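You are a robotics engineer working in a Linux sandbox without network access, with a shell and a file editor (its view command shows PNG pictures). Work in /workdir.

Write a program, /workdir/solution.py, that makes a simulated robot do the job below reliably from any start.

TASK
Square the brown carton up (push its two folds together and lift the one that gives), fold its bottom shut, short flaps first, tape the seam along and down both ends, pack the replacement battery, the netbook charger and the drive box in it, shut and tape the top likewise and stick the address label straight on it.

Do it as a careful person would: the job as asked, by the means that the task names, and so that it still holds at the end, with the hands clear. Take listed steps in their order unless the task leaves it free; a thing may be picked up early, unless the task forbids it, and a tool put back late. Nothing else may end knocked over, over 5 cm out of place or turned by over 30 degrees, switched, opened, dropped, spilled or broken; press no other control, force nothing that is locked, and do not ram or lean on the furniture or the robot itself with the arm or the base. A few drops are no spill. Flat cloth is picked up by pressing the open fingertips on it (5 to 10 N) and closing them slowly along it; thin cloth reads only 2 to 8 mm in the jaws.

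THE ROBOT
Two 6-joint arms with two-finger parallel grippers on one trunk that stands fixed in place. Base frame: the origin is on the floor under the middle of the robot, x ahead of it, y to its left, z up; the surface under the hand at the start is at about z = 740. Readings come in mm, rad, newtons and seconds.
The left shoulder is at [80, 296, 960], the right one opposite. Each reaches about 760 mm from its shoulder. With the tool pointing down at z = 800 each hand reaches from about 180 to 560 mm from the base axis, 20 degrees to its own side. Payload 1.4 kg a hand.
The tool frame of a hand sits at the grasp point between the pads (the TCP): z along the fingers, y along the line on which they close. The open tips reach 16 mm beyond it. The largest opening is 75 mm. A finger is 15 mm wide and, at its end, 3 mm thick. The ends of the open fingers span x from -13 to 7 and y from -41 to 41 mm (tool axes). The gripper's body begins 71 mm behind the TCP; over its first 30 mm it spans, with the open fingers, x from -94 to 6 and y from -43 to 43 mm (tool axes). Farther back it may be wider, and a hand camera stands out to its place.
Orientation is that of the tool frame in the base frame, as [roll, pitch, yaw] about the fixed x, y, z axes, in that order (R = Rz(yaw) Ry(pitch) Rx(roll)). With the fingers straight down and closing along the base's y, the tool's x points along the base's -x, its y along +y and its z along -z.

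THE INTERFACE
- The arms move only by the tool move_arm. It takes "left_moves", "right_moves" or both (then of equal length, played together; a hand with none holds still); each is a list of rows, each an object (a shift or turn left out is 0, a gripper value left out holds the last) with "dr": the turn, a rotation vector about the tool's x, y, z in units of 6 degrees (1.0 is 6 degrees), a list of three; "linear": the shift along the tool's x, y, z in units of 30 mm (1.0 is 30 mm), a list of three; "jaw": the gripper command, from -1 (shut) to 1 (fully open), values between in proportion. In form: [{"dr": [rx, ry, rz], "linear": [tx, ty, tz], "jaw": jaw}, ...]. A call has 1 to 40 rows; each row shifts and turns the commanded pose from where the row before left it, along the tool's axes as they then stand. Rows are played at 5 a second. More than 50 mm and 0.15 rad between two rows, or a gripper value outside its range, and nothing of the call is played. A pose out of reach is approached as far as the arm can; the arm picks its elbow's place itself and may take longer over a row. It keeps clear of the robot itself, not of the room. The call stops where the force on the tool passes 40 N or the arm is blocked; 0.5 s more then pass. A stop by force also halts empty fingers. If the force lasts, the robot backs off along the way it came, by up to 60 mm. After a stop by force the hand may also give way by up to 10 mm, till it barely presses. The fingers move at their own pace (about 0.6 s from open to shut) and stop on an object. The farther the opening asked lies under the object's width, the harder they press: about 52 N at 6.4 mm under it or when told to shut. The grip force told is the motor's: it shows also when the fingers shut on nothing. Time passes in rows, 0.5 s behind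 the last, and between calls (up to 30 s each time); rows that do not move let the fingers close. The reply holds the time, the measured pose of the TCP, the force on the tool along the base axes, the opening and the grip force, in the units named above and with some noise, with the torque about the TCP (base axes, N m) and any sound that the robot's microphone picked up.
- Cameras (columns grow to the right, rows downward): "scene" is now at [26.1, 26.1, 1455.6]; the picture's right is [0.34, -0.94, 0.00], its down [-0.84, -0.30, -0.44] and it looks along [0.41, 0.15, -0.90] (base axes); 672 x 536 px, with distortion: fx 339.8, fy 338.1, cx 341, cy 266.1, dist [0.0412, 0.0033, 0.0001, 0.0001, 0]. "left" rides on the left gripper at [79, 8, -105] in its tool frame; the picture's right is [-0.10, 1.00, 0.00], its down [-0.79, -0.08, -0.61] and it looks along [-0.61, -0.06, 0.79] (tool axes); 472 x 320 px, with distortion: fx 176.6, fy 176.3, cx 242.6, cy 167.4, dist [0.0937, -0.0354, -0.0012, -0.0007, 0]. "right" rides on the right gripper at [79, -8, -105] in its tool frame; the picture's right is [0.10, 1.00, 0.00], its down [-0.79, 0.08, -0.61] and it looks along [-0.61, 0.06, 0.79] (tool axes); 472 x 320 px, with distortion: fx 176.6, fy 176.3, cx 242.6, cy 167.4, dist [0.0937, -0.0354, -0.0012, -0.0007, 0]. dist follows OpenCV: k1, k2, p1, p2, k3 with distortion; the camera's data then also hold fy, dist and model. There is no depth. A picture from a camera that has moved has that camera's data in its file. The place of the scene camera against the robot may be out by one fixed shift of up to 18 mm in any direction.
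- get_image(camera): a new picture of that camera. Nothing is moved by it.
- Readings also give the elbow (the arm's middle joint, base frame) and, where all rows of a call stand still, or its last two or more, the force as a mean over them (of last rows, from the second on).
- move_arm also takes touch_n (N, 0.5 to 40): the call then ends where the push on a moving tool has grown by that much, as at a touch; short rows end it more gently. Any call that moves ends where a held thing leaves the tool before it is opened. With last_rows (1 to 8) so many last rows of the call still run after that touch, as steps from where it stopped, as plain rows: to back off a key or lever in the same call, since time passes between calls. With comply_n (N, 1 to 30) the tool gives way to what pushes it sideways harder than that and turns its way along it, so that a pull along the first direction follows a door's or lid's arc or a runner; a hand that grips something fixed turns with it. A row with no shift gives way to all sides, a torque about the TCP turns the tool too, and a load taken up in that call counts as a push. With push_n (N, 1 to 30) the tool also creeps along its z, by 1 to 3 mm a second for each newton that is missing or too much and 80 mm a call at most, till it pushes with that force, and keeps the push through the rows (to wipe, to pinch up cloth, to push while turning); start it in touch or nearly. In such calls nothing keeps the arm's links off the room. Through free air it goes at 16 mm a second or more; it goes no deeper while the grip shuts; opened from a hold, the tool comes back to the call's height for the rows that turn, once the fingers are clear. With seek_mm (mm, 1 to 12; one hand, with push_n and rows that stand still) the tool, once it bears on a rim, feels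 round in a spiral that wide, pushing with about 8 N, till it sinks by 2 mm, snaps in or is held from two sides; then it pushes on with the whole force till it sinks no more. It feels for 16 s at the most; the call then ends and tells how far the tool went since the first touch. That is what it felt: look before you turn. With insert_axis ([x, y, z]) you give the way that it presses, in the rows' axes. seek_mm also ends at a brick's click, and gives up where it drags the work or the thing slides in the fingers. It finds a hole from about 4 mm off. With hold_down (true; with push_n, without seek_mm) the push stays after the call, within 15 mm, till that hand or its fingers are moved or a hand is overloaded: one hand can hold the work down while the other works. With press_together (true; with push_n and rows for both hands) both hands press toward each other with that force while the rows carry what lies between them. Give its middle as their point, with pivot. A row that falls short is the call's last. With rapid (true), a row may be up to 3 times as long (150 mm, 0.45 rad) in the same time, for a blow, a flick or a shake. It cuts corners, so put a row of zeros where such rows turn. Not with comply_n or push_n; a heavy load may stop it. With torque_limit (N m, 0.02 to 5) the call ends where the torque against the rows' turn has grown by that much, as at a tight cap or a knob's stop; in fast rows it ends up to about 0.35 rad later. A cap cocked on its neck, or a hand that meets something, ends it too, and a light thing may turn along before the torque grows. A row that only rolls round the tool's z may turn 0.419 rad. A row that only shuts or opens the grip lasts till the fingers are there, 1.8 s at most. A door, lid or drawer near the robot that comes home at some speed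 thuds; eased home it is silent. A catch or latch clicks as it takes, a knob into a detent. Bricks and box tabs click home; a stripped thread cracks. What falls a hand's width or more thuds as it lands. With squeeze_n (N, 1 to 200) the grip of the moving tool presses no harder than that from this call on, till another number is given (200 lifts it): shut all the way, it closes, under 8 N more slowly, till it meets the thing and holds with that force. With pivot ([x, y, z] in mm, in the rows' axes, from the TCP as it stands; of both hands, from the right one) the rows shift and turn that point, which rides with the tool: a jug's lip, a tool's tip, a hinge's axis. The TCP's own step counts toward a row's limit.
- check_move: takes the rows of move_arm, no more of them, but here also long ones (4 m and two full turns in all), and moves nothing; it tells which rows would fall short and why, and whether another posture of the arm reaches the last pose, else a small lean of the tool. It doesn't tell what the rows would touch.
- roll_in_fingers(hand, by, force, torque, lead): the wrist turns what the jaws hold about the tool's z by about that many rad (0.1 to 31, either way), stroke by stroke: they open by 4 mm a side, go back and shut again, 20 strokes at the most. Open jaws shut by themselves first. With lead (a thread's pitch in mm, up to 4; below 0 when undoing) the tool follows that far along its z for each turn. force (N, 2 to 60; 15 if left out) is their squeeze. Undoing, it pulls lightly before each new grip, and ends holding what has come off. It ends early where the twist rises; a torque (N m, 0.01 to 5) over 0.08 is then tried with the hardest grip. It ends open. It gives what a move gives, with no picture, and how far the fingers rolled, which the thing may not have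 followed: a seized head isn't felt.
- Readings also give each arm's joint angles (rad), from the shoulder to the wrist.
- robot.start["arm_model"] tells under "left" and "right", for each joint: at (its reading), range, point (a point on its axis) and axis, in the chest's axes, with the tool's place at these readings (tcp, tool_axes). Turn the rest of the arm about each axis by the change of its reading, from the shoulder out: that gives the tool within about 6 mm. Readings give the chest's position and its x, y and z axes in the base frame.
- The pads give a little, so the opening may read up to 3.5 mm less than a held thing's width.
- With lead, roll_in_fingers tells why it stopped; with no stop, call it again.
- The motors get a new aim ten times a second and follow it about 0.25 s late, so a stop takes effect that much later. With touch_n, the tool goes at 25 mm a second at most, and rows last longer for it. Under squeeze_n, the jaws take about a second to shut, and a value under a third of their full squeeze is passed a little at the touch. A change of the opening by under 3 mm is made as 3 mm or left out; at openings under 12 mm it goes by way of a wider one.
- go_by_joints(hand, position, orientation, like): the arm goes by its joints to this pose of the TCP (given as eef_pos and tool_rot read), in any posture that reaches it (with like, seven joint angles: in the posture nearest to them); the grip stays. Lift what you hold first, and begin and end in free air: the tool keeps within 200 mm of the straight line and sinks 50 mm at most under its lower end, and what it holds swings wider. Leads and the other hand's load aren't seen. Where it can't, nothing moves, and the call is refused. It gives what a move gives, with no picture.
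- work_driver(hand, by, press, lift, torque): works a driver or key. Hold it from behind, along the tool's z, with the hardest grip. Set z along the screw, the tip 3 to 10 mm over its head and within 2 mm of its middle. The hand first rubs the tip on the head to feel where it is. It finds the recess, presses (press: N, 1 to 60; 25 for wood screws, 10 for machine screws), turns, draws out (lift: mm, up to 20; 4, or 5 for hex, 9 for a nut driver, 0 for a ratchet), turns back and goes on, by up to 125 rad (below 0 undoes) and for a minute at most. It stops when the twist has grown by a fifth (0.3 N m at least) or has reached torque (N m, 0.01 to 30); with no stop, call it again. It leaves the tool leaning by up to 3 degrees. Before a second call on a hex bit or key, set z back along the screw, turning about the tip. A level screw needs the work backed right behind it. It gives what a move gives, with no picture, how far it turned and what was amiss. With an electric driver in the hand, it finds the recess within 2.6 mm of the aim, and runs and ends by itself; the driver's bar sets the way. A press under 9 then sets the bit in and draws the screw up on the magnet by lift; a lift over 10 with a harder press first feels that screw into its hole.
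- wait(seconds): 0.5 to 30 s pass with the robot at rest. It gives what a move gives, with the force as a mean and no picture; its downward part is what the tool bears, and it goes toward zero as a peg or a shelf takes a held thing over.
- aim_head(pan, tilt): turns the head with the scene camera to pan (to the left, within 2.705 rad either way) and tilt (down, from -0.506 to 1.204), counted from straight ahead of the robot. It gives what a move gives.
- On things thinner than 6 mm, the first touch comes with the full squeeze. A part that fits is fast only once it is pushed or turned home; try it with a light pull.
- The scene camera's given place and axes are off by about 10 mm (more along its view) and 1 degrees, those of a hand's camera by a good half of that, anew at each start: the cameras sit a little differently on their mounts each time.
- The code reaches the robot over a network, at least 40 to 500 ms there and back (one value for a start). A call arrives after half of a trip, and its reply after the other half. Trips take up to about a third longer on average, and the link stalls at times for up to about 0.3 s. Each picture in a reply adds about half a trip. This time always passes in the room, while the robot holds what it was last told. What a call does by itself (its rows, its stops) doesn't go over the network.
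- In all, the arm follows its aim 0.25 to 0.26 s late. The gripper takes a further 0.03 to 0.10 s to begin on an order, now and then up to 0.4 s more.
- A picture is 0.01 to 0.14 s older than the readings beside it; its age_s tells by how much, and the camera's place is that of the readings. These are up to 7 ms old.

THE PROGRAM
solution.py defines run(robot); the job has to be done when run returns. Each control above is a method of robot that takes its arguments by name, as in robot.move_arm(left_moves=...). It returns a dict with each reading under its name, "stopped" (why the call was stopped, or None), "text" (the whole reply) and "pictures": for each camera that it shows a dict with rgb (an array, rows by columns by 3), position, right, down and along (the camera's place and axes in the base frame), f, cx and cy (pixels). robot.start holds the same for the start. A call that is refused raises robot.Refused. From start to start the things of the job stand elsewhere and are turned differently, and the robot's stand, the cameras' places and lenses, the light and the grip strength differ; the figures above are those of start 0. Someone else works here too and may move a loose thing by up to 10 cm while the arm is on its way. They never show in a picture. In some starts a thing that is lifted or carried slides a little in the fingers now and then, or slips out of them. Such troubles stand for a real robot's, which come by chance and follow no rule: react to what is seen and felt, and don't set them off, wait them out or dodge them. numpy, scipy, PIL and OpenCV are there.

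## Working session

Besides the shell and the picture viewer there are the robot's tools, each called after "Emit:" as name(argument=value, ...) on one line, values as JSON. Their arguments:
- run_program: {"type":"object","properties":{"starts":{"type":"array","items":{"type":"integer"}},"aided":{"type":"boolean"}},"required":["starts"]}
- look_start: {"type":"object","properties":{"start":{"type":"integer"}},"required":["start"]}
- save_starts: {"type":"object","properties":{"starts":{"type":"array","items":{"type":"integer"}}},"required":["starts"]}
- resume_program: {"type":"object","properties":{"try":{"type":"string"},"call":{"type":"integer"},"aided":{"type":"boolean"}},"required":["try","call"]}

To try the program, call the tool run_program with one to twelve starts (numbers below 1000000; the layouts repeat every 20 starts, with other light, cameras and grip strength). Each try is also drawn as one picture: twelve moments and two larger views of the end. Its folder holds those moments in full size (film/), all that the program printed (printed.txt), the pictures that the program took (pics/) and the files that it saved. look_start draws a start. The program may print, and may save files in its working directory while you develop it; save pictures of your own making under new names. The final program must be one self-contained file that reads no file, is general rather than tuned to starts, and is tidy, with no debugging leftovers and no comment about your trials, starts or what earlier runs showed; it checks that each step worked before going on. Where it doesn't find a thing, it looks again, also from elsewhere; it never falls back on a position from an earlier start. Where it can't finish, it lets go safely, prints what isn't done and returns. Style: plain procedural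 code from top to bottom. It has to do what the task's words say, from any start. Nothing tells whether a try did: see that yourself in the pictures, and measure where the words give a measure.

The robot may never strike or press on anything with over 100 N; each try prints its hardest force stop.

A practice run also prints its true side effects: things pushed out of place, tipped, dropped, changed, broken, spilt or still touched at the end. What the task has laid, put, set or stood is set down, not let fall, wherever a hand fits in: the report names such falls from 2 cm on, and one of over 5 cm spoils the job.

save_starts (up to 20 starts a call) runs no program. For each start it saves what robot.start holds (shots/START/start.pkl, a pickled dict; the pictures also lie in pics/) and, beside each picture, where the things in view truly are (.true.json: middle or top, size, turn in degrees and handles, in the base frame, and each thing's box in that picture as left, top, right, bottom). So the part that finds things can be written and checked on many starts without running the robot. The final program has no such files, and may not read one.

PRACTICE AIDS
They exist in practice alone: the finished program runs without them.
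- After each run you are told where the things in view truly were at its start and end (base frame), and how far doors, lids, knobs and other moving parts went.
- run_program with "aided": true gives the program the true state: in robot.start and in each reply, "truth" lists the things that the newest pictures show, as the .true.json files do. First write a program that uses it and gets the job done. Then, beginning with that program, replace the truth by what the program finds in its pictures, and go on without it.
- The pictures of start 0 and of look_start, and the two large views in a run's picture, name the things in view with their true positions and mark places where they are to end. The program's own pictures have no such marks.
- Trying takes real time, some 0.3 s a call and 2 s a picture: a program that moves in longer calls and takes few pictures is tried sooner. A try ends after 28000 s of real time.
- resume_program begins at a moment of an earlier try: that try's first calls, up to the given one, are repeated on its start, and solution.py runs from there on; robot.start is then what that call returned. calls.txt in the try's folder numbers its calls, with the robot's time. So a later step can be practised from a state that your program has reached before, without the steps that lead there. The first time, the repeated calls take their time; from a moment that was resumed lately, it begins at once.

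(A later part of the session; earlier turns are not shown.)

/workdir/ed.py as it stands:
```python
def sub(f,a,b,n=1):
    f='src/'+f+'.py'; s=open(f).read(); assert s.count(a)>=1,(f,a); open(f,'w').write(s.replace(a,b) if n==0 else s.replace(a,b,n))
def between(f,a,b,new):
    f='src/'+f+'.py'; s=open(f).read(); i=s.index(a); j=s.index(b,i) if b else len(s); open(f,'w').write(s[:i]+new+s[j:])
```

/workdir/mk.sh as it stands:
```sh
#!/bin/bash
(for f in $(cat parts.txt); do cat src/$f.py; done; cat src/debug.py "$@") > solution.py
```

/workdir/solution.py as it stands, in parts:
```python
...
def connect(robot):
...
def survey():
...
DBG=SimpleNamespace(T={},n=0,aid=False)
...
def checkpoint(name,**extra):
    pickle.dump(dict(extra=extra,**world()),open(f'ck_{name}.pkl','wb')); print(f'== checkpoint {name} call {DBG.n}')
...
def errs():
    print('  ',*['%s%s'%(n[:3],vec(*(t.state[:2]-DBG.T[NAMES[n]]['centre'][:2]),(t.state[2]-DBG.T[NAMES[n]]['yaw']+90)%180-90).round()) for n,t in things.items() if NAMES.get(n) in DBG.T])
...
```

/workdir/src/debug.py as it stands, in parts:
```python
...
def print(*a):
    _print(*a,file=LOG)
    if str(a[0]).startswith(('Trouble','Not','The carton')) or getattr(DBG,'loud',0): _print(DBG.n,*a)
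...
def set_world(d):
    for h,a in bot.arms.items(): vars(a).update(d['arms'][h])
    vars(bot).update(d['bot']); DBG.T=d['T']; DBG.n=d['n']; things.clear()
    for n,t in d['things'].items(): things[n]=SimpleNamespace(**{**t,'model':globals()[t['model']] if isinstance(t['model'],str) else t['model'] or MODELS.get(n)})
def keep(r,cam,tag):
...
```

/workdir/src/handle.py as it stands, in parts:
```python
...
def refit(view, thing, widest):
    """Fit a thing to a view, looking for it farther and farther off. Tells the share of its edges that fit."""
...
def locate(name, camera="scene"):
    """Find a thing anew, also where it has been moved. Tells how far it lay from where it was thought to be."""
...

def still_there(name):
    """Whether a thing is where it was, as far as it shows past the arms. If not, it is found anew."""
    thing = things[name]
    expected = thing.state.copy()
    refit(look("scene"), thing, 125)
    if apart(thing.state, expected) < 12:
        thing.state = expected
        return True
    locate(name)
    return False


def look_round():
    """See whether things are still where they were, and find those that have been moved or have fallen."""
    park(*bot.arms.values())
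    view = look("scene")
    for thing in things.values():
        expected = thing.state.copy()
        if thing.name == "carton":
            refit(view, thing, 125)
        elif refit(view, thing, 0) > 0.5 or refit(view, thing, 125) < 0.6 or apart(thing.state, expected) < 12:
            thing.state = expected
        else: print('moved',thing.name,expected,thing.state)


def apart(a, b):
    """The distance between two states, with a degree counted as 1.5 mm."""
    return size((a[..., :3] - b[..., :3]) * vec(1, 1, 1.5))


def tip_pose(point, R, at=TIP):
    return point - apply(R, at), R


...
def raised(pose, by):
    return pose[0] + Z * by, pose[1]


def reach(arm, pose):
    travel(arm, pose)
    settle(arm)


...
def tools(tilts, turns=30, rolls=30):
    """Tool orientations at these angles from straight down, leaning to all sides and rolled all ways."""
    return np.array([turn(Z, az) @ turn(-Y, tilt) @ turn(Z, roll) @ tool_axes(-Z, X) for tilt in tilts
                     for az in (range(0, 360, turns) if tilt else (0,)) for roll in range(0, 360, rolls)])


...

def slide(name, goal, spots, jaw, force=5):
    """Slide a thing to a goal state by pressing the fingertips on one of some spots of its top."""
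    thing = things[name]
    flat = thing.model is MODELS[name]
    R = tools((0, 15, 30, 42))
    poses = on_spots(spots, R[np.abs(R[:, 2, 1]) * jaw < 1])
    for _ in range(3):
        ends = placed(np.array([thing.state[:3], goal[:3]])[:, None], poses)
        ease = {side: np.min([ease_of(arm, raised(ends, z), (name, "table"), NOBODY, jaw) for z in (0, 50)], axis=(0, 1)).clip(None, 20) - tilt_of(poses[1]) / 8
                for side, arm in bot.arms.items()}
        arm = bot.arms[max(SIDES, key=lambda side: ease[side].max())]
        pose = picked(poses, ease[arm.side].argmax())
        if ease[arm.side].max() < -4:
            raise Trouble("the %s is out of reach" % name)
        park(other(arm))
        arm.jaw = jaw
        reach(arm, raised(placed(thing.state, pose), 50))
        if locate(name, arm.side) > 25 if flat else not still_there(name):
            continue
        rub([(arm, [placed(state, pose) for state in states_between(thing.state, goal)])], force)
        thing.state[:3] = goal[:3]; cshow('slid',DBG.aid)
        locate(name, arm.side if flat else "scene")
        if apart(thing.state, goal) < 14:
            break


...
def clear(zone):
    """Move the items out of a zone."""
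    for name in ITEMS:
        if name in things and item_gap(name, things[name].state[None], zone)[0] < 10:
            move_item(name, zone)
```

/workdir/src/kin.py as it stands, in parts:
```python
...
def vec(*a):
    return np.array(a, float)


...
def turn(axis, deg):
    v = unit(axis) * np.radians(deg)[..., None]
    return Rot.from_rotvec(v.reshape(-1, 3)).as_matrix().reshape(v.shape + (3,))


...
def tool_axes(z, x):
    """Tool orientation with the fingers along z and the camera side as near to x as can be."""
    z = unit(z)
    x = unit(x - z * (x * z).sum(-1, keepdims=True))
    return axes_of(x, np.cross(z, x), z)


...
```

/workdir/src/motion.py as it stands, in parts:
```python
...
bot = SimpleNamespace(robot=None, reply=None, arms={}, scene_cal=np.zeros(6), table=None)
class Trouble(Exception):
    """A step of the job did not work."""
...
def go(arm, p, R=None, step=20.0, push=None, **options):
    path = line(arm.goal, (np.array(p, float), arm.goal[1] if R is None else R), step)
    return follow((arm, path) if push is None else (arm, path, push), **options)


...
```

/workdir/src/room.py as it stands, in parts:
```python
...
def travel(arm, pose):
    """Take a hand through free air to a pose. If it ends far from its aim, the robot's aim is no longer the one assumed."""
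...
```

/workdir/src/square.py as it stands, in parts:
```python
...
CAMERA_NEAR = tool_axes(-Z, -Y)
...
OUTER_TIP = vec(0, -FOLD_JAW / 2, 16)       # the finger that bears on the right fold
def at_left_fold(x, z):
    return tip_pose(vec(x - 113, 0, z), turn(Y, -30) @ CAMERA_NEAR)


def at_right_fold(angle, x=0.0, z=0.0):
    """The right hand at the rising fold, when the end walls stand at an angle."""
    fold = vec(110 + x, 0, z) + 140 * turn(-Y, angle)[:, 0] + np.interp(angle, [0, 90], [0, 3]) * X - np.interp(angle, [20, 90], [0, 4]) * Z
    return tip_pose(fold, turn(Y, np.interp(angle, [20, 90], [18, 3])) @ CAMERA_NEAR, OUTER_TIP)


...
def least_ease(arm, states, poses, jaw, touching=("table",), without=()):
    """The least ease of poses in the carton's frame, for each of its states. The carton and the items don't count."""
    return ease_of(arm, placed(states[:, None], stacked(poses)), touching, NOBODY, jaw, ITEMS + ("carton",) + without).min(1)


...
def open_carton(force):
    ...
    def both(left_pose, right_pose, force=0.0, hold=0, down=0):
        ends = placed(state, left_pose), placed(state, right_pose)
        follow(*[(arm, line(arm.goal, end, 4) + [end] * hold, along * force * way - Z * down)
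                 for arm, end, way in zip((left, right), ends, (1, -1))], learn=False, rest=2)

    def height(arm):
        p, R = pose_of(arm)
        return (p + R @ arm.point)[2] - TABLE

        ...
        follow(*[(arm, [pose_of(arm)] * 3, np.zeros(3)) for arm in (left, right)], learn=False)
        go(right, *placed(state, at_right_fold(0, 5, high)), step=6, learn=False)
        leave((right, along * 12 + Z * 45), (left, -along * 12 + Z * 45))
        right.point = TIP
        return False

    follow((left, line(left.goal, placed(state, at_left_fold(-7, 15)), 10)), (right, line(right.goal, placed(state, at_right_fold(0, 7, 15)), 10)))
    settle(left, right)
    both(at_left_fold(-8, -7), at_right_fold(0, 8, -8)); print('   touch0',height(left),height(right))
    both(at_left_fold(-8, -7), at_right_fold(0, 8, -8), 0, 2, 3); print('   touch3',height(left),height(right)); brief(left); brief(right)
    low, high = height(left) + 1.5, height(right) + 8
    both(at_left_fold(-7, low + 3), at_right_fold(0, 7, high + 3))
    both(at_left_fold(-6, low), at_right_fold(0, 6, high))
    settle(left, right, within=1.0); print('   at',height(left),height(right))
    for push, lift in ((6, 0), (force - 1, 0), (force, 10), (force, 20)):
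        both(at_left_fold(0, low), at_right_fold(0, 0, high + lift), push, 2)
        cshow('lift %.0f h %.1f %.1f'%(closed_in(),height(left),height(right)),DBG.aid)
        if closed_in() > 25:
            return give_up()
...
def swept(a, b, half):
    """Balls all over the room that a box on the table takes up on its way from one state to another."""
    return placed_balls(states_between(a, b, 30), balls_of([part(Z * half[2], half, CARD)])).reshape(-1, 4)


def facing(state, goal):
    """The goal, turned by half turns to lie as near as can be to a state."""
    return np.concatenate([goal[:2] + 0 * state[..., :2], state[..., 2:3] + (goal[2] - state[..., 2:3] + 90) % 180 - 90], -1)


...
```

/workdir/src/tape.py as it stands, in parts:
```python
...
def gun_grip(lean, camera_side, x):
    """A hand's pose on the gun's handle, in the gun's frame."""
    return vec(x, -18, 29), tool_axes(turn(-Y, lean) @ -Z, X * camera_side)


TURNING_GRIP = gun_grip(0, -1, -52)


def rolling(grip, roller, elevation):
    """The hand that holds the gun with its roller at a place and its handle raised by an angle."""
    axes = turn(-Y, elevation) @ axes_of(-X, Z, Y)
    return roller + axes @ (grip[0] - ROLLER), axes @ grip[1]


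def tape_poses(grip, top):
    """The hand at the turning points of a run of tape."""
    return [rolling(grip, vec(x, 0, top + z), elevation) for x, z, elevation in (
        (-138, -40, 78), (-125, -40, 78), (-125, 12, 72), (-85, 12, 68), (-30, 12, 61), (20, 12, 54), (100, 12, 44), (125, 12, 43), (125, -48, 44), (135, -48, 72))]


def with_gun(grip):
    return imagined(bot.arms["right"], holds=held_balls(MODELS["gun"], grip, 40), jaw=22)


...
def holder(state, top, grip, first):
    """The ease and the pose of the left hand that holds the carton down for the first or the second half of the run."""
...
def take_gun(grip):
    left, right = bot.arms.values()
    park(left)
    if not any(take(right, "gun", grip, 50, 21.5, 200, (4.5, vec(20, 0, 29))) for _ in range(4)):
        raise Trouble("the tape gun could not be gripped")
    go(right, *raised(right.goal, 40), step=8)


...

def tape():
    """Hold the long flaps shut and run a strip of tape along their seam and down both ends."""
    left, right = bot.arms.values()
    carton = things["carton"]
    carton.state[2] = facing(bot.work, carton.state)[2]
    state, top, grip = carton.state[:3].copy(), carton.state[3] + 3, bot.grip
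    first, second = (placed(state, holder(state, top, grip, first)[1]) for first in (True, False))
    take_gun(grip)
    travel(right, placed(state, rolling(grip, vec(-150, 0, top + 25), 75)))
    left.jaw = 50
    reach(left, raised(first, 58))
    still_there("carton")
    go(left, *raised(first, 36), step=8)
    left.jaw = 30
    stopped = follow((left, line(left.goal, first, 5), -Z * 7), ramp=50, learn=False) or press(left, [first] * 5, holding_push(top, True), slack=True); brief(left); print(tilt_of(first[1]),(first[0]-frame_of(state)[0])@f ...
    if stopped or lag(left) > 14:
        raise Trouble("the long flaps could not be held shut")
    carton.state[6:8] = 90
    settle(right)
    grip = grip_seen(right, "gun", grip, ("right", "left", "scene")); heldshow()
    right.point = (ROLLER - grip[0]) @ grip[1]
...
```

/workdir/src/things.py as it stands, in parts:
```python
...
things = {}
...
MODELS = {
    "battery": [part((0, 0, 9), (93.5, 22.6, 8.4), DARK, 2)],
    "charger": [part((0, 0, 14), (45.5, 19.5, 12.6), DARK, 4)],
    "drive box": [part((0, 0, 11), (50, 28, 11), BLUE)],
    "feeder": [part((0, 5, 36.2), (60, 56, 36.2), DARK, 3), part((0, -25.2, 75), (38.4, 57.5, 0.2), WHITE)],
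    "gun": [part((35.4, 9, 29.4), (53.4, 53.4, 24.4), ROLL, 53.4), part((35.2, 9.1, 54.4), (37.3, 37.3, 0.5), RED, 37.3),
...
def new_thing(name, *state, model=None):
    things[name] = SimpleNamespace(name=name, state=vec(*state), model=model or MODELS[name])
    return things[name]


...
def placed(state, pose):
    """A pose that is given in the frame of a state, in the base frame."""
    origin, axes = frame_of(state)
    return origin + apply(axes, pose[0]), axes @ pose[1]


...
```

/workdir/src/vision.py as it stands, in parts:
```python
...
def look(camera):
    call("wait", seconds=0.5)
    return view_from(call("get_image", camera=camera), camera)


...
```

Emit:
resume_program(try="081_start29", call=136, aided=true)

```text
start 29: the program ran to its end; ended at 559 s after 108 calls; force stops 0; side effects: none; picture: runs/085_start29/film.png
truly, at the start (base frame, mm): brown carton middle [289.0, -14.0, 742.0], turned -73.0 degrees; replacement battery middle [461.0, 287.0, 749.0], turned 60.0 degrees; brown carton inside top [251.0, -25.0, 813.0], turned -73.0 degrees; netbook charger middle [324.0, 166.0, 754.0], turned -153.0 degrees; drive box middle [512.0, -49.0, 751.0], turned 77.0 degrees; address label middle [616.0, -285.0, 815.0], turned -80.0 degrees; brown carton back wall middle [331.0, -147.0, 751.0], turned to 178.0 degrees (shut 90.0, open 0.0); brown carton back bottom flap middle [253.0, -171.0, 751.0], turned to 0.0 degrees (shut 90.0, open 0.0); brown carton back top flap middle [408.0, -123.0, 751.0], turned to 0.0 degrees (shut 90.0, open 0.0); brown carton front bottom flap middle [211.0, -38.0, 742.0], turned to 0.0 degrees (shut 90.0, open 0.0); brown carton left wall middle [277.0, 25.0, 748.0], turned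 to 2.0 degrees (shut 90.0, open 0.0); brown carton front top flap middle [366.0, 11.0, 742.0], turned to 0.0 degrees (shut 90.0, open 0.0); brown carton left bottom flap middle [203.0, 2.0, 748.0], turned to 0.0 degrees (shut 90.0, open 0.0); brown carton left top flap middle [351.0, 48.0, 748.0], turned to 0.0 degrees (shut 90.0, open 0.0); label feeder middle [641.0, -280.0, 777.0], turned -80.0 degrees; red tape gun middle [494.0, -459.0, 769.0], turned 4.0 degrees
truly, at the end (base frame, mm): brown carton middle [304.0, 3.0, 856.0], turned -75.0 degrees; replacement battery middle [524.0, 291.0, 749.0], turned -8.0 degrees; brown carton inside top [373.0, 22.0, 896.0], turned -75.0 degrees; netbook charger middle [242.0, 242.0, 754.0], turned -108.0 degrees; drive box middle [567.0, -106.0, 751.0], turned 56.0 degrees; address label middle [616.0, -285.0, 815.0], turned -80.0 degrees; folded blue t-shirt middle [363.0, -780.0, 771.0], turned -89.0 degrees; folded grey t-shirt middle [355.0, -788.0, 750.0], turned -91.0 degrees
truly, parts that move: brown carton back wall turns from 90 (shut) to 0 (open) degrees: 178 at the start, 45 to 178 on the way, 96.4 at the end; brown carton back bottom flap turns from 90 (shut) to 0 (open) degrees: 0 at the start, -11 to 0 on the way, -5.6 at the end; brown carton back top flap turns from 90 (shut) to 0 (open) degrees: 0 at the start, 0 to 0.1 on the way, 0.1 at the end; brown carton front bottom flap turns from 90 (shut) to 0 (open) degrees: 0 at the start, 0 to 0.4 on the way, 0.4 at the end; brown carton left wall turns from 90 (shut) to 0 (open) degrees: 2 at the start, 2 to 135 on the way, 83.6 at the end; brown carton front top flap turns from 90 (shut) to 0 (open) degrees: 0 at the start, 0 to 2 on the way, 1.3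 at the end; brown carton left bottom flap turns from 90 (shut) to 0 (open) degrees: 0 at the start, 0 to 0 on the way, -0 at the end; brown carton left top flap turns from 90 (shut) to 0 (open) degrees: 0 at the start, 0 to 3.7 on the way, 1.2 at the end
244 The carton is done
```

Emit:
resume_program(try="081_start31", call=142, aided=true)

```text
start 31: the program ran to its end; ended at 572 s after 123 calls; force stops 0; side effects: none; picture: runs/086_start31/film.png
truly, at the start (base frame, mm): brown carton middle [479.0, -156.0, 742.0], turned -94.0 degrees; replacement battery middle [404.0, 262.0, 749.0], turned -84.0 degrees; brown carton inside top [440.0, -153.0, 813.0], turned -94.0 degrees; netbook charger middle [456.0, 55.0, 754.0], turned -30.0 degrees; drive box middle [546.0, 187.0, 751.0], turned 164.0 degrees; address label middle [663.0, -297.0, 815.0], turned -96.0 degrees; brown carton front bottom flap middle [398.0, -150.0, 742.0], turned to 0.0 degrees (shut 90.0, open 0.0); brown carton left bottom flap middle [404.0, -111.0, 748.0], turned to 0.0 degrees (shut 90.0, open 0.0); brown carton back bottom flap middle [389.0, -290.0, 751.0], turned to 0.0 degrees (shut 90.0, open 0.0); brown carton left wall middle [482.0, -116.0, 748.0], turned to 2.0 degrees (shut 90.0, open 0.0); brown carton back wall middle [470.0, -295.0, 751.0], turned to 178.0 degrees (shut 90.0, open 0.0); brown carton front top flap middle [560.0, -161.0, 742.0], turned to 0.0 degrees (shut 90.0, open 0.0); brown carton left top flap middle [559.0, -120.0, 748.0], turned to 0.0 degrees (shut 90.0, open 0.0); brown carton back top flap middle [551.0, -300.0, 751.0], turned to 0.0 degrees (shut 90.0, open 0.0); label feeder middle [689.0, -300.0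, 777.0], turned -96.0 degrees; red tape gun middle [517.0, -503.0, 769.0], turned 7.0 degrees
truly, at the end (base frame, mm): brown carton middle [338.0, -46.0, 856.0], turned -89.0 degrees; replacement battery middle [352.0, 191.0, 749.0], turned -129.0 degrees; brown carton inside top [409.0, -45.0, 896.0], turned -89.0 degrees; netbook charger middle [581.0, 93.0, 754.0], turned -31.0 degrees; drive box middle [582.0, 217.0, 751.0], turned 141.0 degrees; address label middle [663.0, -297.0, 815.0], turned -96.0 degrees
truly, parts that move: brown carton front bottom flap turns from 90 (shut) to 0 (open) degrees: 0 at the start, 0 to 0.1 on the way, 0.1 at the end; brown carton left bottom flap turns from 90 (shut) to 0 (open) degrees: 0 at the start, 0 to 0 on the way, 0 at the end; brown carton back bottom flap turns from 90 (shut) to 0 (open) degrees: 0 at the start, -7.6 to 0 on the way, -2.2 at the end; brown carton left wall turns from 90 (shut) to 0 (open) degrees: 2 at the start, 2 to 135 on the way, 83.4 at the end; brown carton back wall turns from 90 (shut) to 0 (open) degrees: 178 at the start, 45 to 178 on the way, 96.6 at the end; brown carton front top flap turns from 90 (shut) to 0 (open) degrees: 0 at the start, 0 to 3.3 on the way, 2 at the end; brown carton left top flap turns from 90 (shut) to 0 (open) degrees: 0 at the start, 0 to 2.1 on the way, 1.3 at the end; brown carton back top flap turns from 90 (shut) to 0 (open) degrees: 0 at the start, 0 to 0.2 on the way, 0.2 at the end
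265 The carton is done
```

Emit:
resume_program(try="081_start32", call=141, aided=true)

```text
start 32: the program ran to its end; ended at 529 s after 117 calls; force stops 0; side effects: none; picture: runs/087_start32/film.png
truly, at the start (base frame, mm): brown carton middle [286.0, 37.0, 742.0], turned -103.0 degrees; replacement battery middle [292.0, 344.0, 749.0], turned 177.0 degrees; brown carton inside top [248.0, 46.0, 813.0], turned -103.0 degrees; netbook charger middle [341.0, 240.0, 754.0], turned -108.0 degrees; drive box middle [503.0, 83.0, 751.0], turned 93.0 degrees; address label middle [524.0, -120.0, 815.0], turned -107.0 degrees; brown carton back top flap middle [335.0, -117.0, 751.0], turned to 0.0 degrees (shut 90.0, open 0.0); brown carton back wall middle [256.0, -99.0, 751.0], turned to 178.0 degrees (shut 90.0, open 0.0); brown carton front top flap middle [366.0, 20.0, 742.0], turned to 0.0 degrees (shut 90.0, open 0.0); brown carton left top flap middle [371.0, 60.0, 748.0], turned to 0.0 degrees (shut 90.0, open 0.0); brown carton back bottom flap middle [176.0, -81.0, 751.0], turned to 0.0 degrees (shut 90.0, open 0.0); brown carton left wall middle [295.0, 77.0, 748.0], turned to 2.0 degrees (shut 90.0, open 0.0); brown carton left bottom flap middle [220.0, 94.0, 748.0], turned to 0.0 degrees (shut 90.0, open 0.0); brown carton front bottom flap middle [207.0, 55.0, 742.0], turned to 0.0 degrees (shut 90.0, open 0.0); label feeder middle [549.0, -128.0, 777.0], turned -107.0 degrees; red tape gun middle [363.0, -343.0, 769.0], turned -2.0 degrees
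truly, at the end (base frame, mm): brown carton middle [348.0, 41.0, 856.0], turned -106.0 degrees; replacement battery middle [284.0, 370.0, 749.0], turned -116.0 degrees; brown carton inside top [417.0, 21.0, 896.0], turned -106.0 degrees; netbook charger middle [411.0, 419.0, 754.0], turned -108.0 degrees; drive box middle [505.0, 294.0, 751.0], turned 93.0 degrees; address label middle [524.0, -120.0, 815.0], turned -107.0 degrees; folded blue t-shirt middle [313.0, -630.0, 771.0], turned -89.0 degrees; folded grey t-shirt middle [305.0, -638.0, 750.0], turned -91.0 degrees
truly, parts that move: brown carton back top flap turns from 90 (shut) to 0 (open) degrees: 0 at the start, 0 to 0 on the way, 0 at the end; brown carton back wall turns from 90 (shut) to 0 (open) degrees: 178 at the start, 45 to 178 on the way, 91.4 at the end; brown carton front top flap turns from 90 (shut) to 0 (open) degrees: 0 at the start, 0 to 5.2 on the way, 1.4 at the end; brown carton left top flap turns from 90 (shut) to 0 (open) degrees: 0 at the start, 0 to 4.5 on the way, 1.3 at the end; brown carton back bottom flap turns from 90 (shut) to 0 (open) degrees: 0 at the start, -13.4 to 1.4 on the way, -7.1 at the end; brown carton left wall turns from 90 (shut) to 0 (open) degrees: 2 at the start, 2 to 135 on the way, 88.6 at the end; brown carton left bottom flap turns from 90 (shut) to 0 (open) degrees: 0 at the start, 0 to 0 on the way, 0 at the end; brown carton front bottom flap turns from 90 (shut) to 0 (open) degrees: 0 at the start, 0 to 1.2 on the way, 1.2 at the end
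258 The carton is done
```

```bash
cd /workdir; for r in 085_start29 086_start31 087_start32; do echo "--- $r"; cut -c1-200 runs/$r/log.txt | grep -v "^    [lr] p\|^#.* th"; done
```

```text
--- 085_start29
resuming 081_start29/ck_2 0.0011632413303006572
===== 2 square the carton up t 336.8
shove [295.4 -16.3 -72.7] [325.4 -16.3 -84.7] 22 [(array([-30.,  28.,  25.]), np.float64(0.0)), (array([170., -28.,  25.]), np.float64(0.0))]
   fit carton right 0.45 0.45 0.59 [297.5 -12.  -72.2]
#157 shoved c [306. -85. 746.] -73.0 n [100   6   0] 
   fit carton right 0.51 0.11 -0.02 [325.6 -18.4 -86.7]
   touch0 2.4474081034974233 1.9269564911231782
   touch3 2.384858520513262 1.7312298398204575
   at 3.7983209069128634 9.278904276982303
#179 lift -0 h 4.2 10.4 c [306. -84. 746.] -73.0 n [100   5   0] 
#181 lift -4 h 3.0 9.6 c [306. -85. 746.] -73.0 n [100   5   0] 
#183 lift -3 h 3.0 19.6 c [306. -85. 751.] -73.0 n [100   6   0] lw:5
#185 lift -2 h 3.2 31.7 c [307. -84. 757.] -73.0 n [100   6   0] lw:11
#201 over c [314.  30. 793.] -87.0 n [100   5   0] lw:135
#209 done c [315. -28. 814.] -87.0 n [100   6   0] lw:90
== checkpoint 3 call 209
===== 3 stand it bottom up t 481.1
   fit battery scene 0.68 [529.4 286.9  -7.7]
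landing 12.934186059140842 right 1 [390.   0. -75.]
  [221] STOP stopped in row 7 (right hand): the held thing left the tool; the commanded pose is now the measured one
   jaw 32 31.2 flap in tool [ 1.  2. -1.] err [ 7. -1.  6.] bbf:-11 lw:86
   jaw 0 2.7 flap in tool [-2.  7. -0.] err [1. 1. 0.] bbf:-9 lw:83
#226 shut c [356. -18. 866.] -85.0 n [ 77   6 -63] bbf:-9 lw:83
2.7
#233 hang c [325.  -6. 907.] -75.0 n [ 35  10 -93] bbf:-8 lw:83
#235 touch c [326.  -1. 876.] -75.0 n [ 36  11 -93] bbf:-7 lw:83
   jaw 42 42.6 flap in tool [-9. 16.  3.] err [1. 2. 5.] bbf:-5 lw:83
#238 down c [371.  14. 856.] -75.0 n [   0    0 -100] bbf:-5 lw:83
   fit carton scene 0.47 0.55 0.63 0.64 [382.2  11.1 -75.  161.   -0.7   3.7   1.2  -5.8   6.8]
#244 done c [374.  15. 856.] -75.0 n [   0    0 -100] bbf:-5 lw:83
== checkpoint 4 call 244
The carton is done
--- 086_start31
resuming 081_start31/ck_2 0.0008271192043738385
===== 2 square the carton up t 335.4
   touch0 3.129408982064433 5.74218245624877
   touch3 3.534128680431081 5.591495585131497
   at 6.42584795842447 13.752002524391969
#169 lift 63 h 23.5 15.7 c [ 475. -222.  746.] -94.0 n [100  -7   0] 
   fit carton right 0.70 [ 467.  -155.6  -93.3]
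   touch0 3.1733762558176295 6.711740913645599
   touch3 2.8744622850850874 0.8936506697785944
   at 6.070982248306336 8.577714472416915
#200 lift 4 h 5.6 10.6 c [ 475. -227.  746.] -93.0 n [100  -6   0] 
#202 lift 5 h 3.9 8.2 c [ 477. -228.  746.] -94.0 n [100  -7   0] 
  [203] STOP stopped in row 8 (left hand): the arm was blocked (hand on something outside); the commanded pose is now the measured one
#204 lift 0 h 7.8 28.9 c [ 474. -224.  756.] -94.0 n [100  -8   0] lw:6
#206 lift 8 h 4.3 37.4 c [ 474. -224.  761.] -95.0 n [100  -8   0] lw:14
#222 over c [ 481. -116.  793.] -94.0 n [100  -7   0] lw:135
#232 done c [ 473. -164.  814.] -95.0 n [100  -8   0] lw:90
== checkpoint 3 call 232
===== 3 stand it bottom up t 509.0
landing 13.16347829801034 right 1 [410. -60. -90.]
   jaw 32 31.0 flap in tool [ 2. -9. 11.] err [ 6. -2.  8.] bbf:-7 ftf:3 lw:87
   jaw 0 2.5 flap in tool [-0. -5. 14.] err [ 4. -3.  8.] bbf:-4 lw:84
#247 shut c [ 518. -162.  872.] -95.0 n [ 73  -7 -68] bbf:-4 lw:84
2.5
#254 hang c [355. -55. 902.] -90.0 n [ 31   0 -95] bbf:-4 lw:85
#256 touch c [356. -54. 872.] -89.0 n [ 30   0 -95] bbf:-2 lw:83
   jaw 42 42.5 flap in tool [ 3. 10.  1.] err [-0.  3.  2.] lw:83
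#259 down c [402. -53. 856.] -89.0 n [   0    0 -100] lw:83
#265 done c [410. -53. 856.] -89.0 n [   0    0 -100] lw:83
== checkpoint 4 call 265
The carton is done
--- 087_start32
resuming 081_start32/ck_2 0.0010356307299694834
===== 2 square the carton up t 319.7
   fit leaflet scene 0.62 [699.6 237.9 -93.3]
shove [ 282.4   41.1 -102.2] [327.4  41.1 -90.2] 22 [(array([-30.,  28.,  25.]), np.float64(0.0)), (array([170.,  28.,  25.]), np.float64(0.0))]
   fit carton right 0.68 [ 280.    42.8 -101.1]
#162 shoved c [326. -32. 746.] -95.0 n [100  -8   0] 
   fit carton right 0.32 0.60 0.60 [325.6  39.7 -93.3]
   touch0 2.82589042371319 1.6492567374195914
   touch3 2.2752807208983086 1.5685217782227028
   at 3.652157708342429 10.51805308736516
#182 lift -2 h 3.6 10.3 c [327. -29. 746.] -94.0 n [100  -8   0] 
#184 lift -4 h 3.3 9.8 c [327. -29. 746.] -94.0 n [100  -8   0] 
#186 lift -3 h 1.9 19.7 c [326. -30. 750.] -94.0 n [100  -8   0] lw:5
#188 lift -3 h 2.1 31.1 c [326. -28. 756.] -94.0 n [100  -8   0] lw:10
#204 over c [336.  80. 793.] -95.0 n [100  -9   0] lw:135
#212 done c [328.  24. 814.] -95.0 n [100  -9   0] lw:90
== checkpoint 3 call 212
===== 3 stand it bottom up t 438.6
   fit leaflet scene 0.61 [699.7 237.9 -93.3]
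landing 13.548817014949378 left -1 [ 410.   40. -105.]
landing 12.760701528161363 left -1 [ 410.   40. -105.]
  [237] STOP stopped in row 6 (left hand): the held thing left the tool; the commanded pose is now the measured one
   jaw 32 31.2 flap in tool [-4.  6. 11.] err [7. 2. 6.] bbf:-9 lw:91
   jaw 0 3.5 flap in tool [-12.  -2.  15.] err [-0. -0.  3.] bbf:-13 lw:85
#242 shut c [380.  17. 860.] -98.0 n [ 82 -12 -55] bbf:-13 ftf:5 lw:85
3.5
#247 hang c [359.  44. 895.] -106.0 n [ 38 -14 -91] bbf:-10 lw:85
#249 touch c [370.  32. 874.] -105.0 n [ 39 -10 -91] bbf:-7 lw:89
   jaw 42 42.1 flap in tool [-20.   9.   8.] err [ 4. -1.  4.] bbf:-7 lw:88
#252 down c [417.  20. 856.] -106.0 n [   0    0 -100] bbf:-7 lw:88
#258 done c [417.  20. 856.] -106.0 n [   0    0 -100] bbf:-7 lw:88
== checkpoint 4 call 258
The carton is done
```

```bash
cd /workdir && python - <<'E'
from ed import *
between('square','''    both(at_left_fold(-8, -7), at_right_fold(0, 8, -8)); print''','''    low, high = height(left)''','''    both(at_left_fold(-8, -7), tip_pose(vec(259, 0, -8), turn(Y, 24) @ CAMERA_NEAR, OUTER_TIP), 0, 2, 3); print('   touch',height(left),height(right))
''')
between('handle','def still_there(name):','def look_round','''def still_there(name):
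    """Whether a thing is where it was, as far as it shows past the arms. If not, it is found anew; a false alarm is kept in mind."""
    thing = things[name]
    expected = thing.state.copy()
    refit(look("scene"), thing, 125)
    seen, thing.state = thing.state, expected
    if min(apart(seen, expected), apart(seen, thing.mirage)) < 12:
        return True
    if locate(name) < 12:
        thing.mirage = seen
    return False


''')
sub('things','state=vec(*state), model=model or MODELS[name])','state=vec(*state), model=model or MODELS[name], mirage=np.zeros(3))')
sub('handle','''def slide(name, goal, spots, jaw, force=5):
    """Slide a thing to a goal state by pressing the fingertips on one of some spots of its top."""
    thing = things[name]
    flat = thing.model is MODELS[name]
    R = tools((0, 15, 30, 42))
''','''def slide(name, goal, spots, jaw, force=5, R=tools((0, 15, 30, 42))):
    """Slide a thing to a goal state by pressing the fingertips on one of some spots of its top."""
    thing = things[name]
    flat = thing.model is MODELS[name]
''')
between('tape','def tape():','    go(left, *raised(first, 36), step=8)','''def can_be_taped(state, top):
    return apart(state, bot.work) < 14 or 2 < min(least_ease(with_gun(bot.grip), state[None, :3], tape_poses(bot.grip, top), 22, (), ("gun",))[0],
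                                                  *[holder(state[:3], top, bot.grip, first)[0] for first in (True, False)])


def tape():
    """Hold the long flaps shut and run a strip of tape along their seam and down both ends."""
    left, right = bot.arms.values()
    carton = things["carton"]
    carton.state[2] = facing(bot.work, carton.state)[2]
    top, grip = carton.state[3] + 3, bot.grip
    if not can_be_taped(carton.state, top):
        clear(swept(carton.state, bot.work, (113, 73, 30)))
        slide("carton", bot.work, [Z * (top + 12)], 60, 4, ASTRIDE)
    take_gun(grip)
    for _ in range(3):
        state = carton.state[:3].copy()
        if not can_be_taped(state, top):
            raise Trouble("the carton is out of the tape gun's reach")
        first, second = (placed(state, holder(state, top, grip, first)[1]) for first in (True, False))
        travel(right, placed(state, rolling(grip, vec(-150, 0, top + 25), 75)))
        left.jaw = 50
        reach(left, raised(first, 58))
        if still_there("carton"):
            break
    else:
        raise Trouble("the carton does not stay in its place")
''')
sub('tape','''TURNING_GRIP = gun_grip(0, -1, -52)
''','''TURNING_GRIP = gun_grip(0, -1, -52)
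ASTRIDE = np.array([turn(Y, lean) @ tool_axes(-Z, X * side) for lean in range(-45, 46, 15) for side in (1, -1)])     # a finger on each long flap
''')
sub('debug',"things[n]=SimpleNamespace(**{**t,","things[n]=SimpleNamespace(**{'mirage':np.zeros(3),**t,")
E
grep -v "^    [lr] p\|^#.* \(th\|lift\|lg\|sh1\|tip\)\|^   (\|^     \|near b" runs/081_start31/log.txt | cut -c1-170 | grep "^move\|^pack\|^=====\|Trouble\|^work\|^landing\|^tipping\|^fetch\|^drag\|^ready\|^(np\|^take" | head -80
```

```text
(np.float64(280.0), np.float64(270.0)) {'leaflet': array([801.,   8., -88.]), 'feeder': array([ 681., -301.,  -96.]), 'gun': array([ 510., -503.,    7.]), 'carton': array
===== 0 plan the work t 153.4
work 4 [425. -60. 150.] [-57.3  21.4   6. ] 127.83917916110613 12.665982313501416
ready [ 510.1 -503.5    6.7] [ 495.1 -503.5   36.7] 20.694017049470652 [29.6]
tipping [ 425. -140.  360.] score 7 way 0 tools 28
===== 1 make room t 170.9
move battery -3 left [398. 267.  96.] [350. 195.  51.] 0.0
take battery left 45.9
move drive box 9 left [542. 191. 164.] [575. 220. 141.] 15.0
take drive box left 54.9
move charger -1 left [449.  58. 149.] [575.  95. 149.] 30.0
take charger left 39.7
===== 2 square the carton up t 334.8
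Trouble: the carton does not open
===== 3 stand it bottom up t 681.4
landing 13.163478298010189 right 1 [410. -60. -90.]
===== 4 fold the bottom's short flaps t 743.0
===== 5 fold the bottom's long flaps t 799.1
drag [403.2 -50.  -87.3] [425. -60. -30.] left -1.0 -1.0 -30.0 0.0 90 8
drag [454.1 -57.9 -27.3] [425. -60. -30.] right -1.0 -1.0 -20.0 0.0 51 4
===== 6 lay the tape gun ready t 1003.6
ready [ 510.1 -503.5    6.7] [ 495.1 -503.5   36.7] 20.694017049470652 [29.6]
take gun right 21.7
===== 7 tape the bottom t 1068.5
take gun right 21.7
===== 8 tip the carton over t 1292.5
tipping [ 422.7 -170.7  356.8] score 7 way 0 tools 28
tipping [ 438.2 -167.7  362. ] score 10 way 0 tools 28
tipping [ 434.1 -170.   354.6] score 15 way 0 tools 28
===== 9 stand it upright t 1446.7
landing 13.373022590133193 right -1 [450.  20. 285.]
move charger -7 left [575.  96. 149.] [ 300. -305.  104.] 45.0
take charger left 39.7
===== 10 pack it t 1605.0
drag [445.8  22.8 287.4] [400.  80. 255.] left -1.0 -1.0 -10.0 0.0 92 8
move battery -33 left [344. 194.  51.] [ 300. -155.   96.] 15.0
take battery left 45.9
pack battery [-0. 32.] right [np.float64(7.0), np.float64(-55.0), np.float64(-172.0), np.float64(-55.0)]
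move battery -28 right [ 301. -157.   95.] [ 350. -180.  118.] 0.0
take battery right 45.9
pack battery [-0. 32.] right [np.float64(7.0), np.float64(-55.0), np.float64(-252.0), np.float64(-55.0)]
move battery -27 right [ 350. -180.  118.] [ 350. -180.  118.] 0.0
take battery right 45.9
pack battery [-0. 32.] right [np.float64(7.0), np.float64(-55.0), np.float64(-252.0), np.float64(-55.0)]
move battery -27 right [ 347. -181.  118.] [ 350. -180.  118.] 0.0
take battery right 45.9
pack battery [-0. 32.] right [np.float64(7.0), np.float64(-55.0), np.float64(-253.0), np.float64(-55.0)]
move battery -27 right [ 347. -182.  118.] [ 350. -180.  118.] 0.0
take battery right 45.9
pack battery [-0. 32.] right [np.float64(7.0), np.float64(-55.0), np.float64(-252.0), np.float64(-55.0)]
move battery -27 right [ 347. -181.  118.] [ 350. -180.  118.] 0.0
take battery right 45.9
Trouble: the battery could not be packed
pack battery [-0. 32.] right [np.float64(7.0), np.float64(-55.0), np.float64(-252.0), np.float64(-55.0)]
move battery -27 right [ 348. -181.  118.] [ 350. -180.  118.] 0.0
take battery right 45.9
pack battery [-0. 32.] right [np.float64(7.0), np.float64(-55.0), np.float64(-254.0), np.float64(-55.0)]
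move battery -27 right [ 349. -182.  118.] [ 350. -180.  118.] 0.0
take battery right 45.9
pack battery [-0. 32.] right [np.float64(7.0), np.float64(-55.0), np.float64(-253.0), np.float64(-55.0)]
move battery -27 right [ 349. -181.  118.] [ 350. -180.  118.] 0.0
take battery right 45.9
pack battery [-0. 32.] right [np.float64(7.0), np.float64(-55.0), np.float64(-251.0), np.float64(-55.0)]
move battery -27 right [ 348. -181.  118.] [ 350. -180.  118.] 0.0
take battery right 45.9
pack battery [-0. 32.] right [np.float64(7.0), np.float64(-55.0), np.float64(-253.0), np.float64(-55.0)]
move battery -27 right [ 349. -181.  118.] [ 350. -180.  118.] 0.0
take battery right 45.9
Trouble: the battery could not be packed
pack battery [-0. 32.] right [np.float64(7.0), np.float64(-54.0), np.float64(-253.0), np.float64(-54.0)]
move battery -28 right [ 351. -180.  118.] [ 375. -205.  118.] 0.0
take battery right 45.9
pack battery [-0. 32.] right [np.float64(7.0), np.float64(-54.0), np.float64(-279.0), np.float64(-54.0)]
move battery -27 right [ 372. -206.  118.] [ 375. -205.  118.] 0.0
take battery right 45.9
pack battery [-0. 32.] right [np.float64(7.0), np.float64(-54.0), np.float64(-278.0), np.float64(-54.0)]
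move battery -27 right [ 374. -205.  118.] [ 375. -205.  118.] 0.0
take battery right 45.9
pack battery [-0. 32.] right [np.float64(7.0), np.float64(-54.0), np.float64(-279.0), np.float64(-54.0)]
move battery -27 right [ 372. -206.  118.] [ 375. -205.  118.] 0.0
```

```bash
cd /workdir && cat lay.py; mv runs/081_start21/ck_survey.pkl runs/081_start21/bad_survey.pkl; ls tmp/ba*.pkl; cat shots/11/pics/000_scene.true.json | head -c 1500
```

```text
import json,glob,pickle,numpy as np,cv2
def things(s):
    T={}
    for f in sorted(glob.glob(f'shots/{s}/pics/*.true.json')):
        for t in json.load(open(f))['things']: T[t['name']]=t
    return T
def rect(c,sx,sy,yaw):
    a=np.radians(yaw); u=np.array([np.cos(a),np.sin(a)]); v=np.array([-u[1],u[0]])
    return np.array([c[:2]+i*u*sx/2+j*v*sy/2 for i,j in((1,1),(1,-1),(-1,-1),(-1,1))])
def shapes(s):
    T=things(s); S={}
    for n,t in T.items():
        if 'size' not in t or 'centre' not in t: continue
        c=np.array(t['centre']); a=np.radians(t['yaw']); u=np.array([np.cos(a),np.sin(a),0])
        if n=='brown carton': S[n]=rect(c+u*70,360,233,t['yaw'])
        else: S[n]=rect(c,t['size'][0],t['size'][1],t['yaw'])
    return T,S
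if __name__=='__main__':
    k=.22; tiles=[]
    for s in range(20):
        T,S=shapes(s); im=np.full((int(800*k),int(1250*k),3),255,np.uint8)
        px=lambda p:np.int32(np.round(np.c_[(550-p[:,1])*k,(850-p[:,0])*k]))
        for x in range(100,900,100): cv2.polylines(im,[px(np.array([[x,550],[x,-700]]))],0,(230,230,230))
        for y in range(-600,600,100): cv2.polylines(im,[px(np.array([[0,y],[900,y]]))],0,(230,230,230) if y else (170,170,170))
        for n,p in S.items():
            col={'brown carton':(30,100,160),'red tape gun':(0,0,255),'drive box':(255,0,0),'label feeder':(0,140,0),'address label':(0,200,0)}.get(n,(0,0,0) if n in('replacement battery','netbook charger') else (200,0,200))
            cv2.polylines(im,[px(p)],1,col,1)
        cv2.putText(im,str(s),(2,12),0,.45,(0,0,0)); im[-1]=im[:,-1]=0; tiles.append(im)
    cv2.imwrite('tmp/m.png',np.vstack([np.hstack(tiles[i:i+5]) for i in range(0,20,5)]))
tmp/ba0.pkl
tmp/ba1.pkl
tmp/ba11.pkl
tmp/ba12.pkl
tmp/ba13.pkl
tmp/ba17.pkl
tmp/ba2.pkl
tmp/ba4.pkl
tmp/ba5.pkl
tmp/ba6.pkl
tmp/ba9.pkl
{"time_s": 0.0, "things": [{"name": "brown carton", "centre": [479.0, -156.0, 742.0], "size": [220.0, 91.0, 4.0], "yaw": -94.0, "tilt": 0, "foot_top_z": [740.0, 743.0]}, {"name": "replacement battery", "centre": [404.0, 262.0, 749.0], "size": [188.0, 46.0, 18.0], "yaw": -84.0, "tilt": 0, "foot_top_z": [740.0, 758.0], "box": [219, 290, 290, 312]}, {"name": "brown carton inside", "top": [440.0, -153.0, 813.0], "size": [208.0, 128.0], "yaw": -94.0}, {"name": "netbook charger", "centre": [456.0, 55.0, 754.0], "size": [92.0, 40.0, 28.0], "yaw": -30.0, "tilt": 0, "foot_top_z": [740.0, 768.0], "box": [316, 269, 344, 302]}, {"name": "drive box", "centre": [546.0, 187.0, 751.0], "size": [100.0, 56.0, 22.0], "yaw": 164.0, "tilt": 0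, "foot_top_z": [740.0, 762.0]}, {"name": "address label", "centre": [663.0, -297.0, 815.0], "size": [76.0, 114.0, 0.0], "yaw": -96.0, "tilt": 0, "foot_top_z": [814.0, 816.0], "box": [433, 205, 459, 232]}, {"name": "brown carton back bottom flap", "centre": [389.0, -290.0, 751.0], "handles": [[360.0, -324.0, 751.0]], "moves": "turns", "axis": [-0.06, -1.0, 0.0], "pivot": [425.0, -292.0, 751.0], "now": 0.0, "shut_open": [90.0, 0.0], "box": [414, 295, 498, 326]}, {"name": "brown carton front bottom flap", "centre": [398.0, -150.0, 742.0], "handles": [[373.0, -113.0, 742.0]], "moves": "turns", "axis": [0.06, 1.0, 0.0], "pivot": [434.0, -153.0, 742.0], "now": 0.0, "shut_open": [90.0, 0.0], "box": [364, 293, 443, 323]}, {"name": "brown carton left bottom flap", "c
```

```bash
cd /workdir && cat > exp/surv.py <<'E'
def run(robot):
    connect(robot); DBG.aid='truth' in robot.start
    for t in robot.start.get('truth') or []: DBG.T[t['name']]=t
    survey(); errs(); print(bot.table,{n:t.state.round() for n,t in things.items()}); checkpoint('survey')
E
./mk.sh exp/surv.py; python -c "import ast;ast.parse(open('solution.py').read())"
```

```text
(no output)
```

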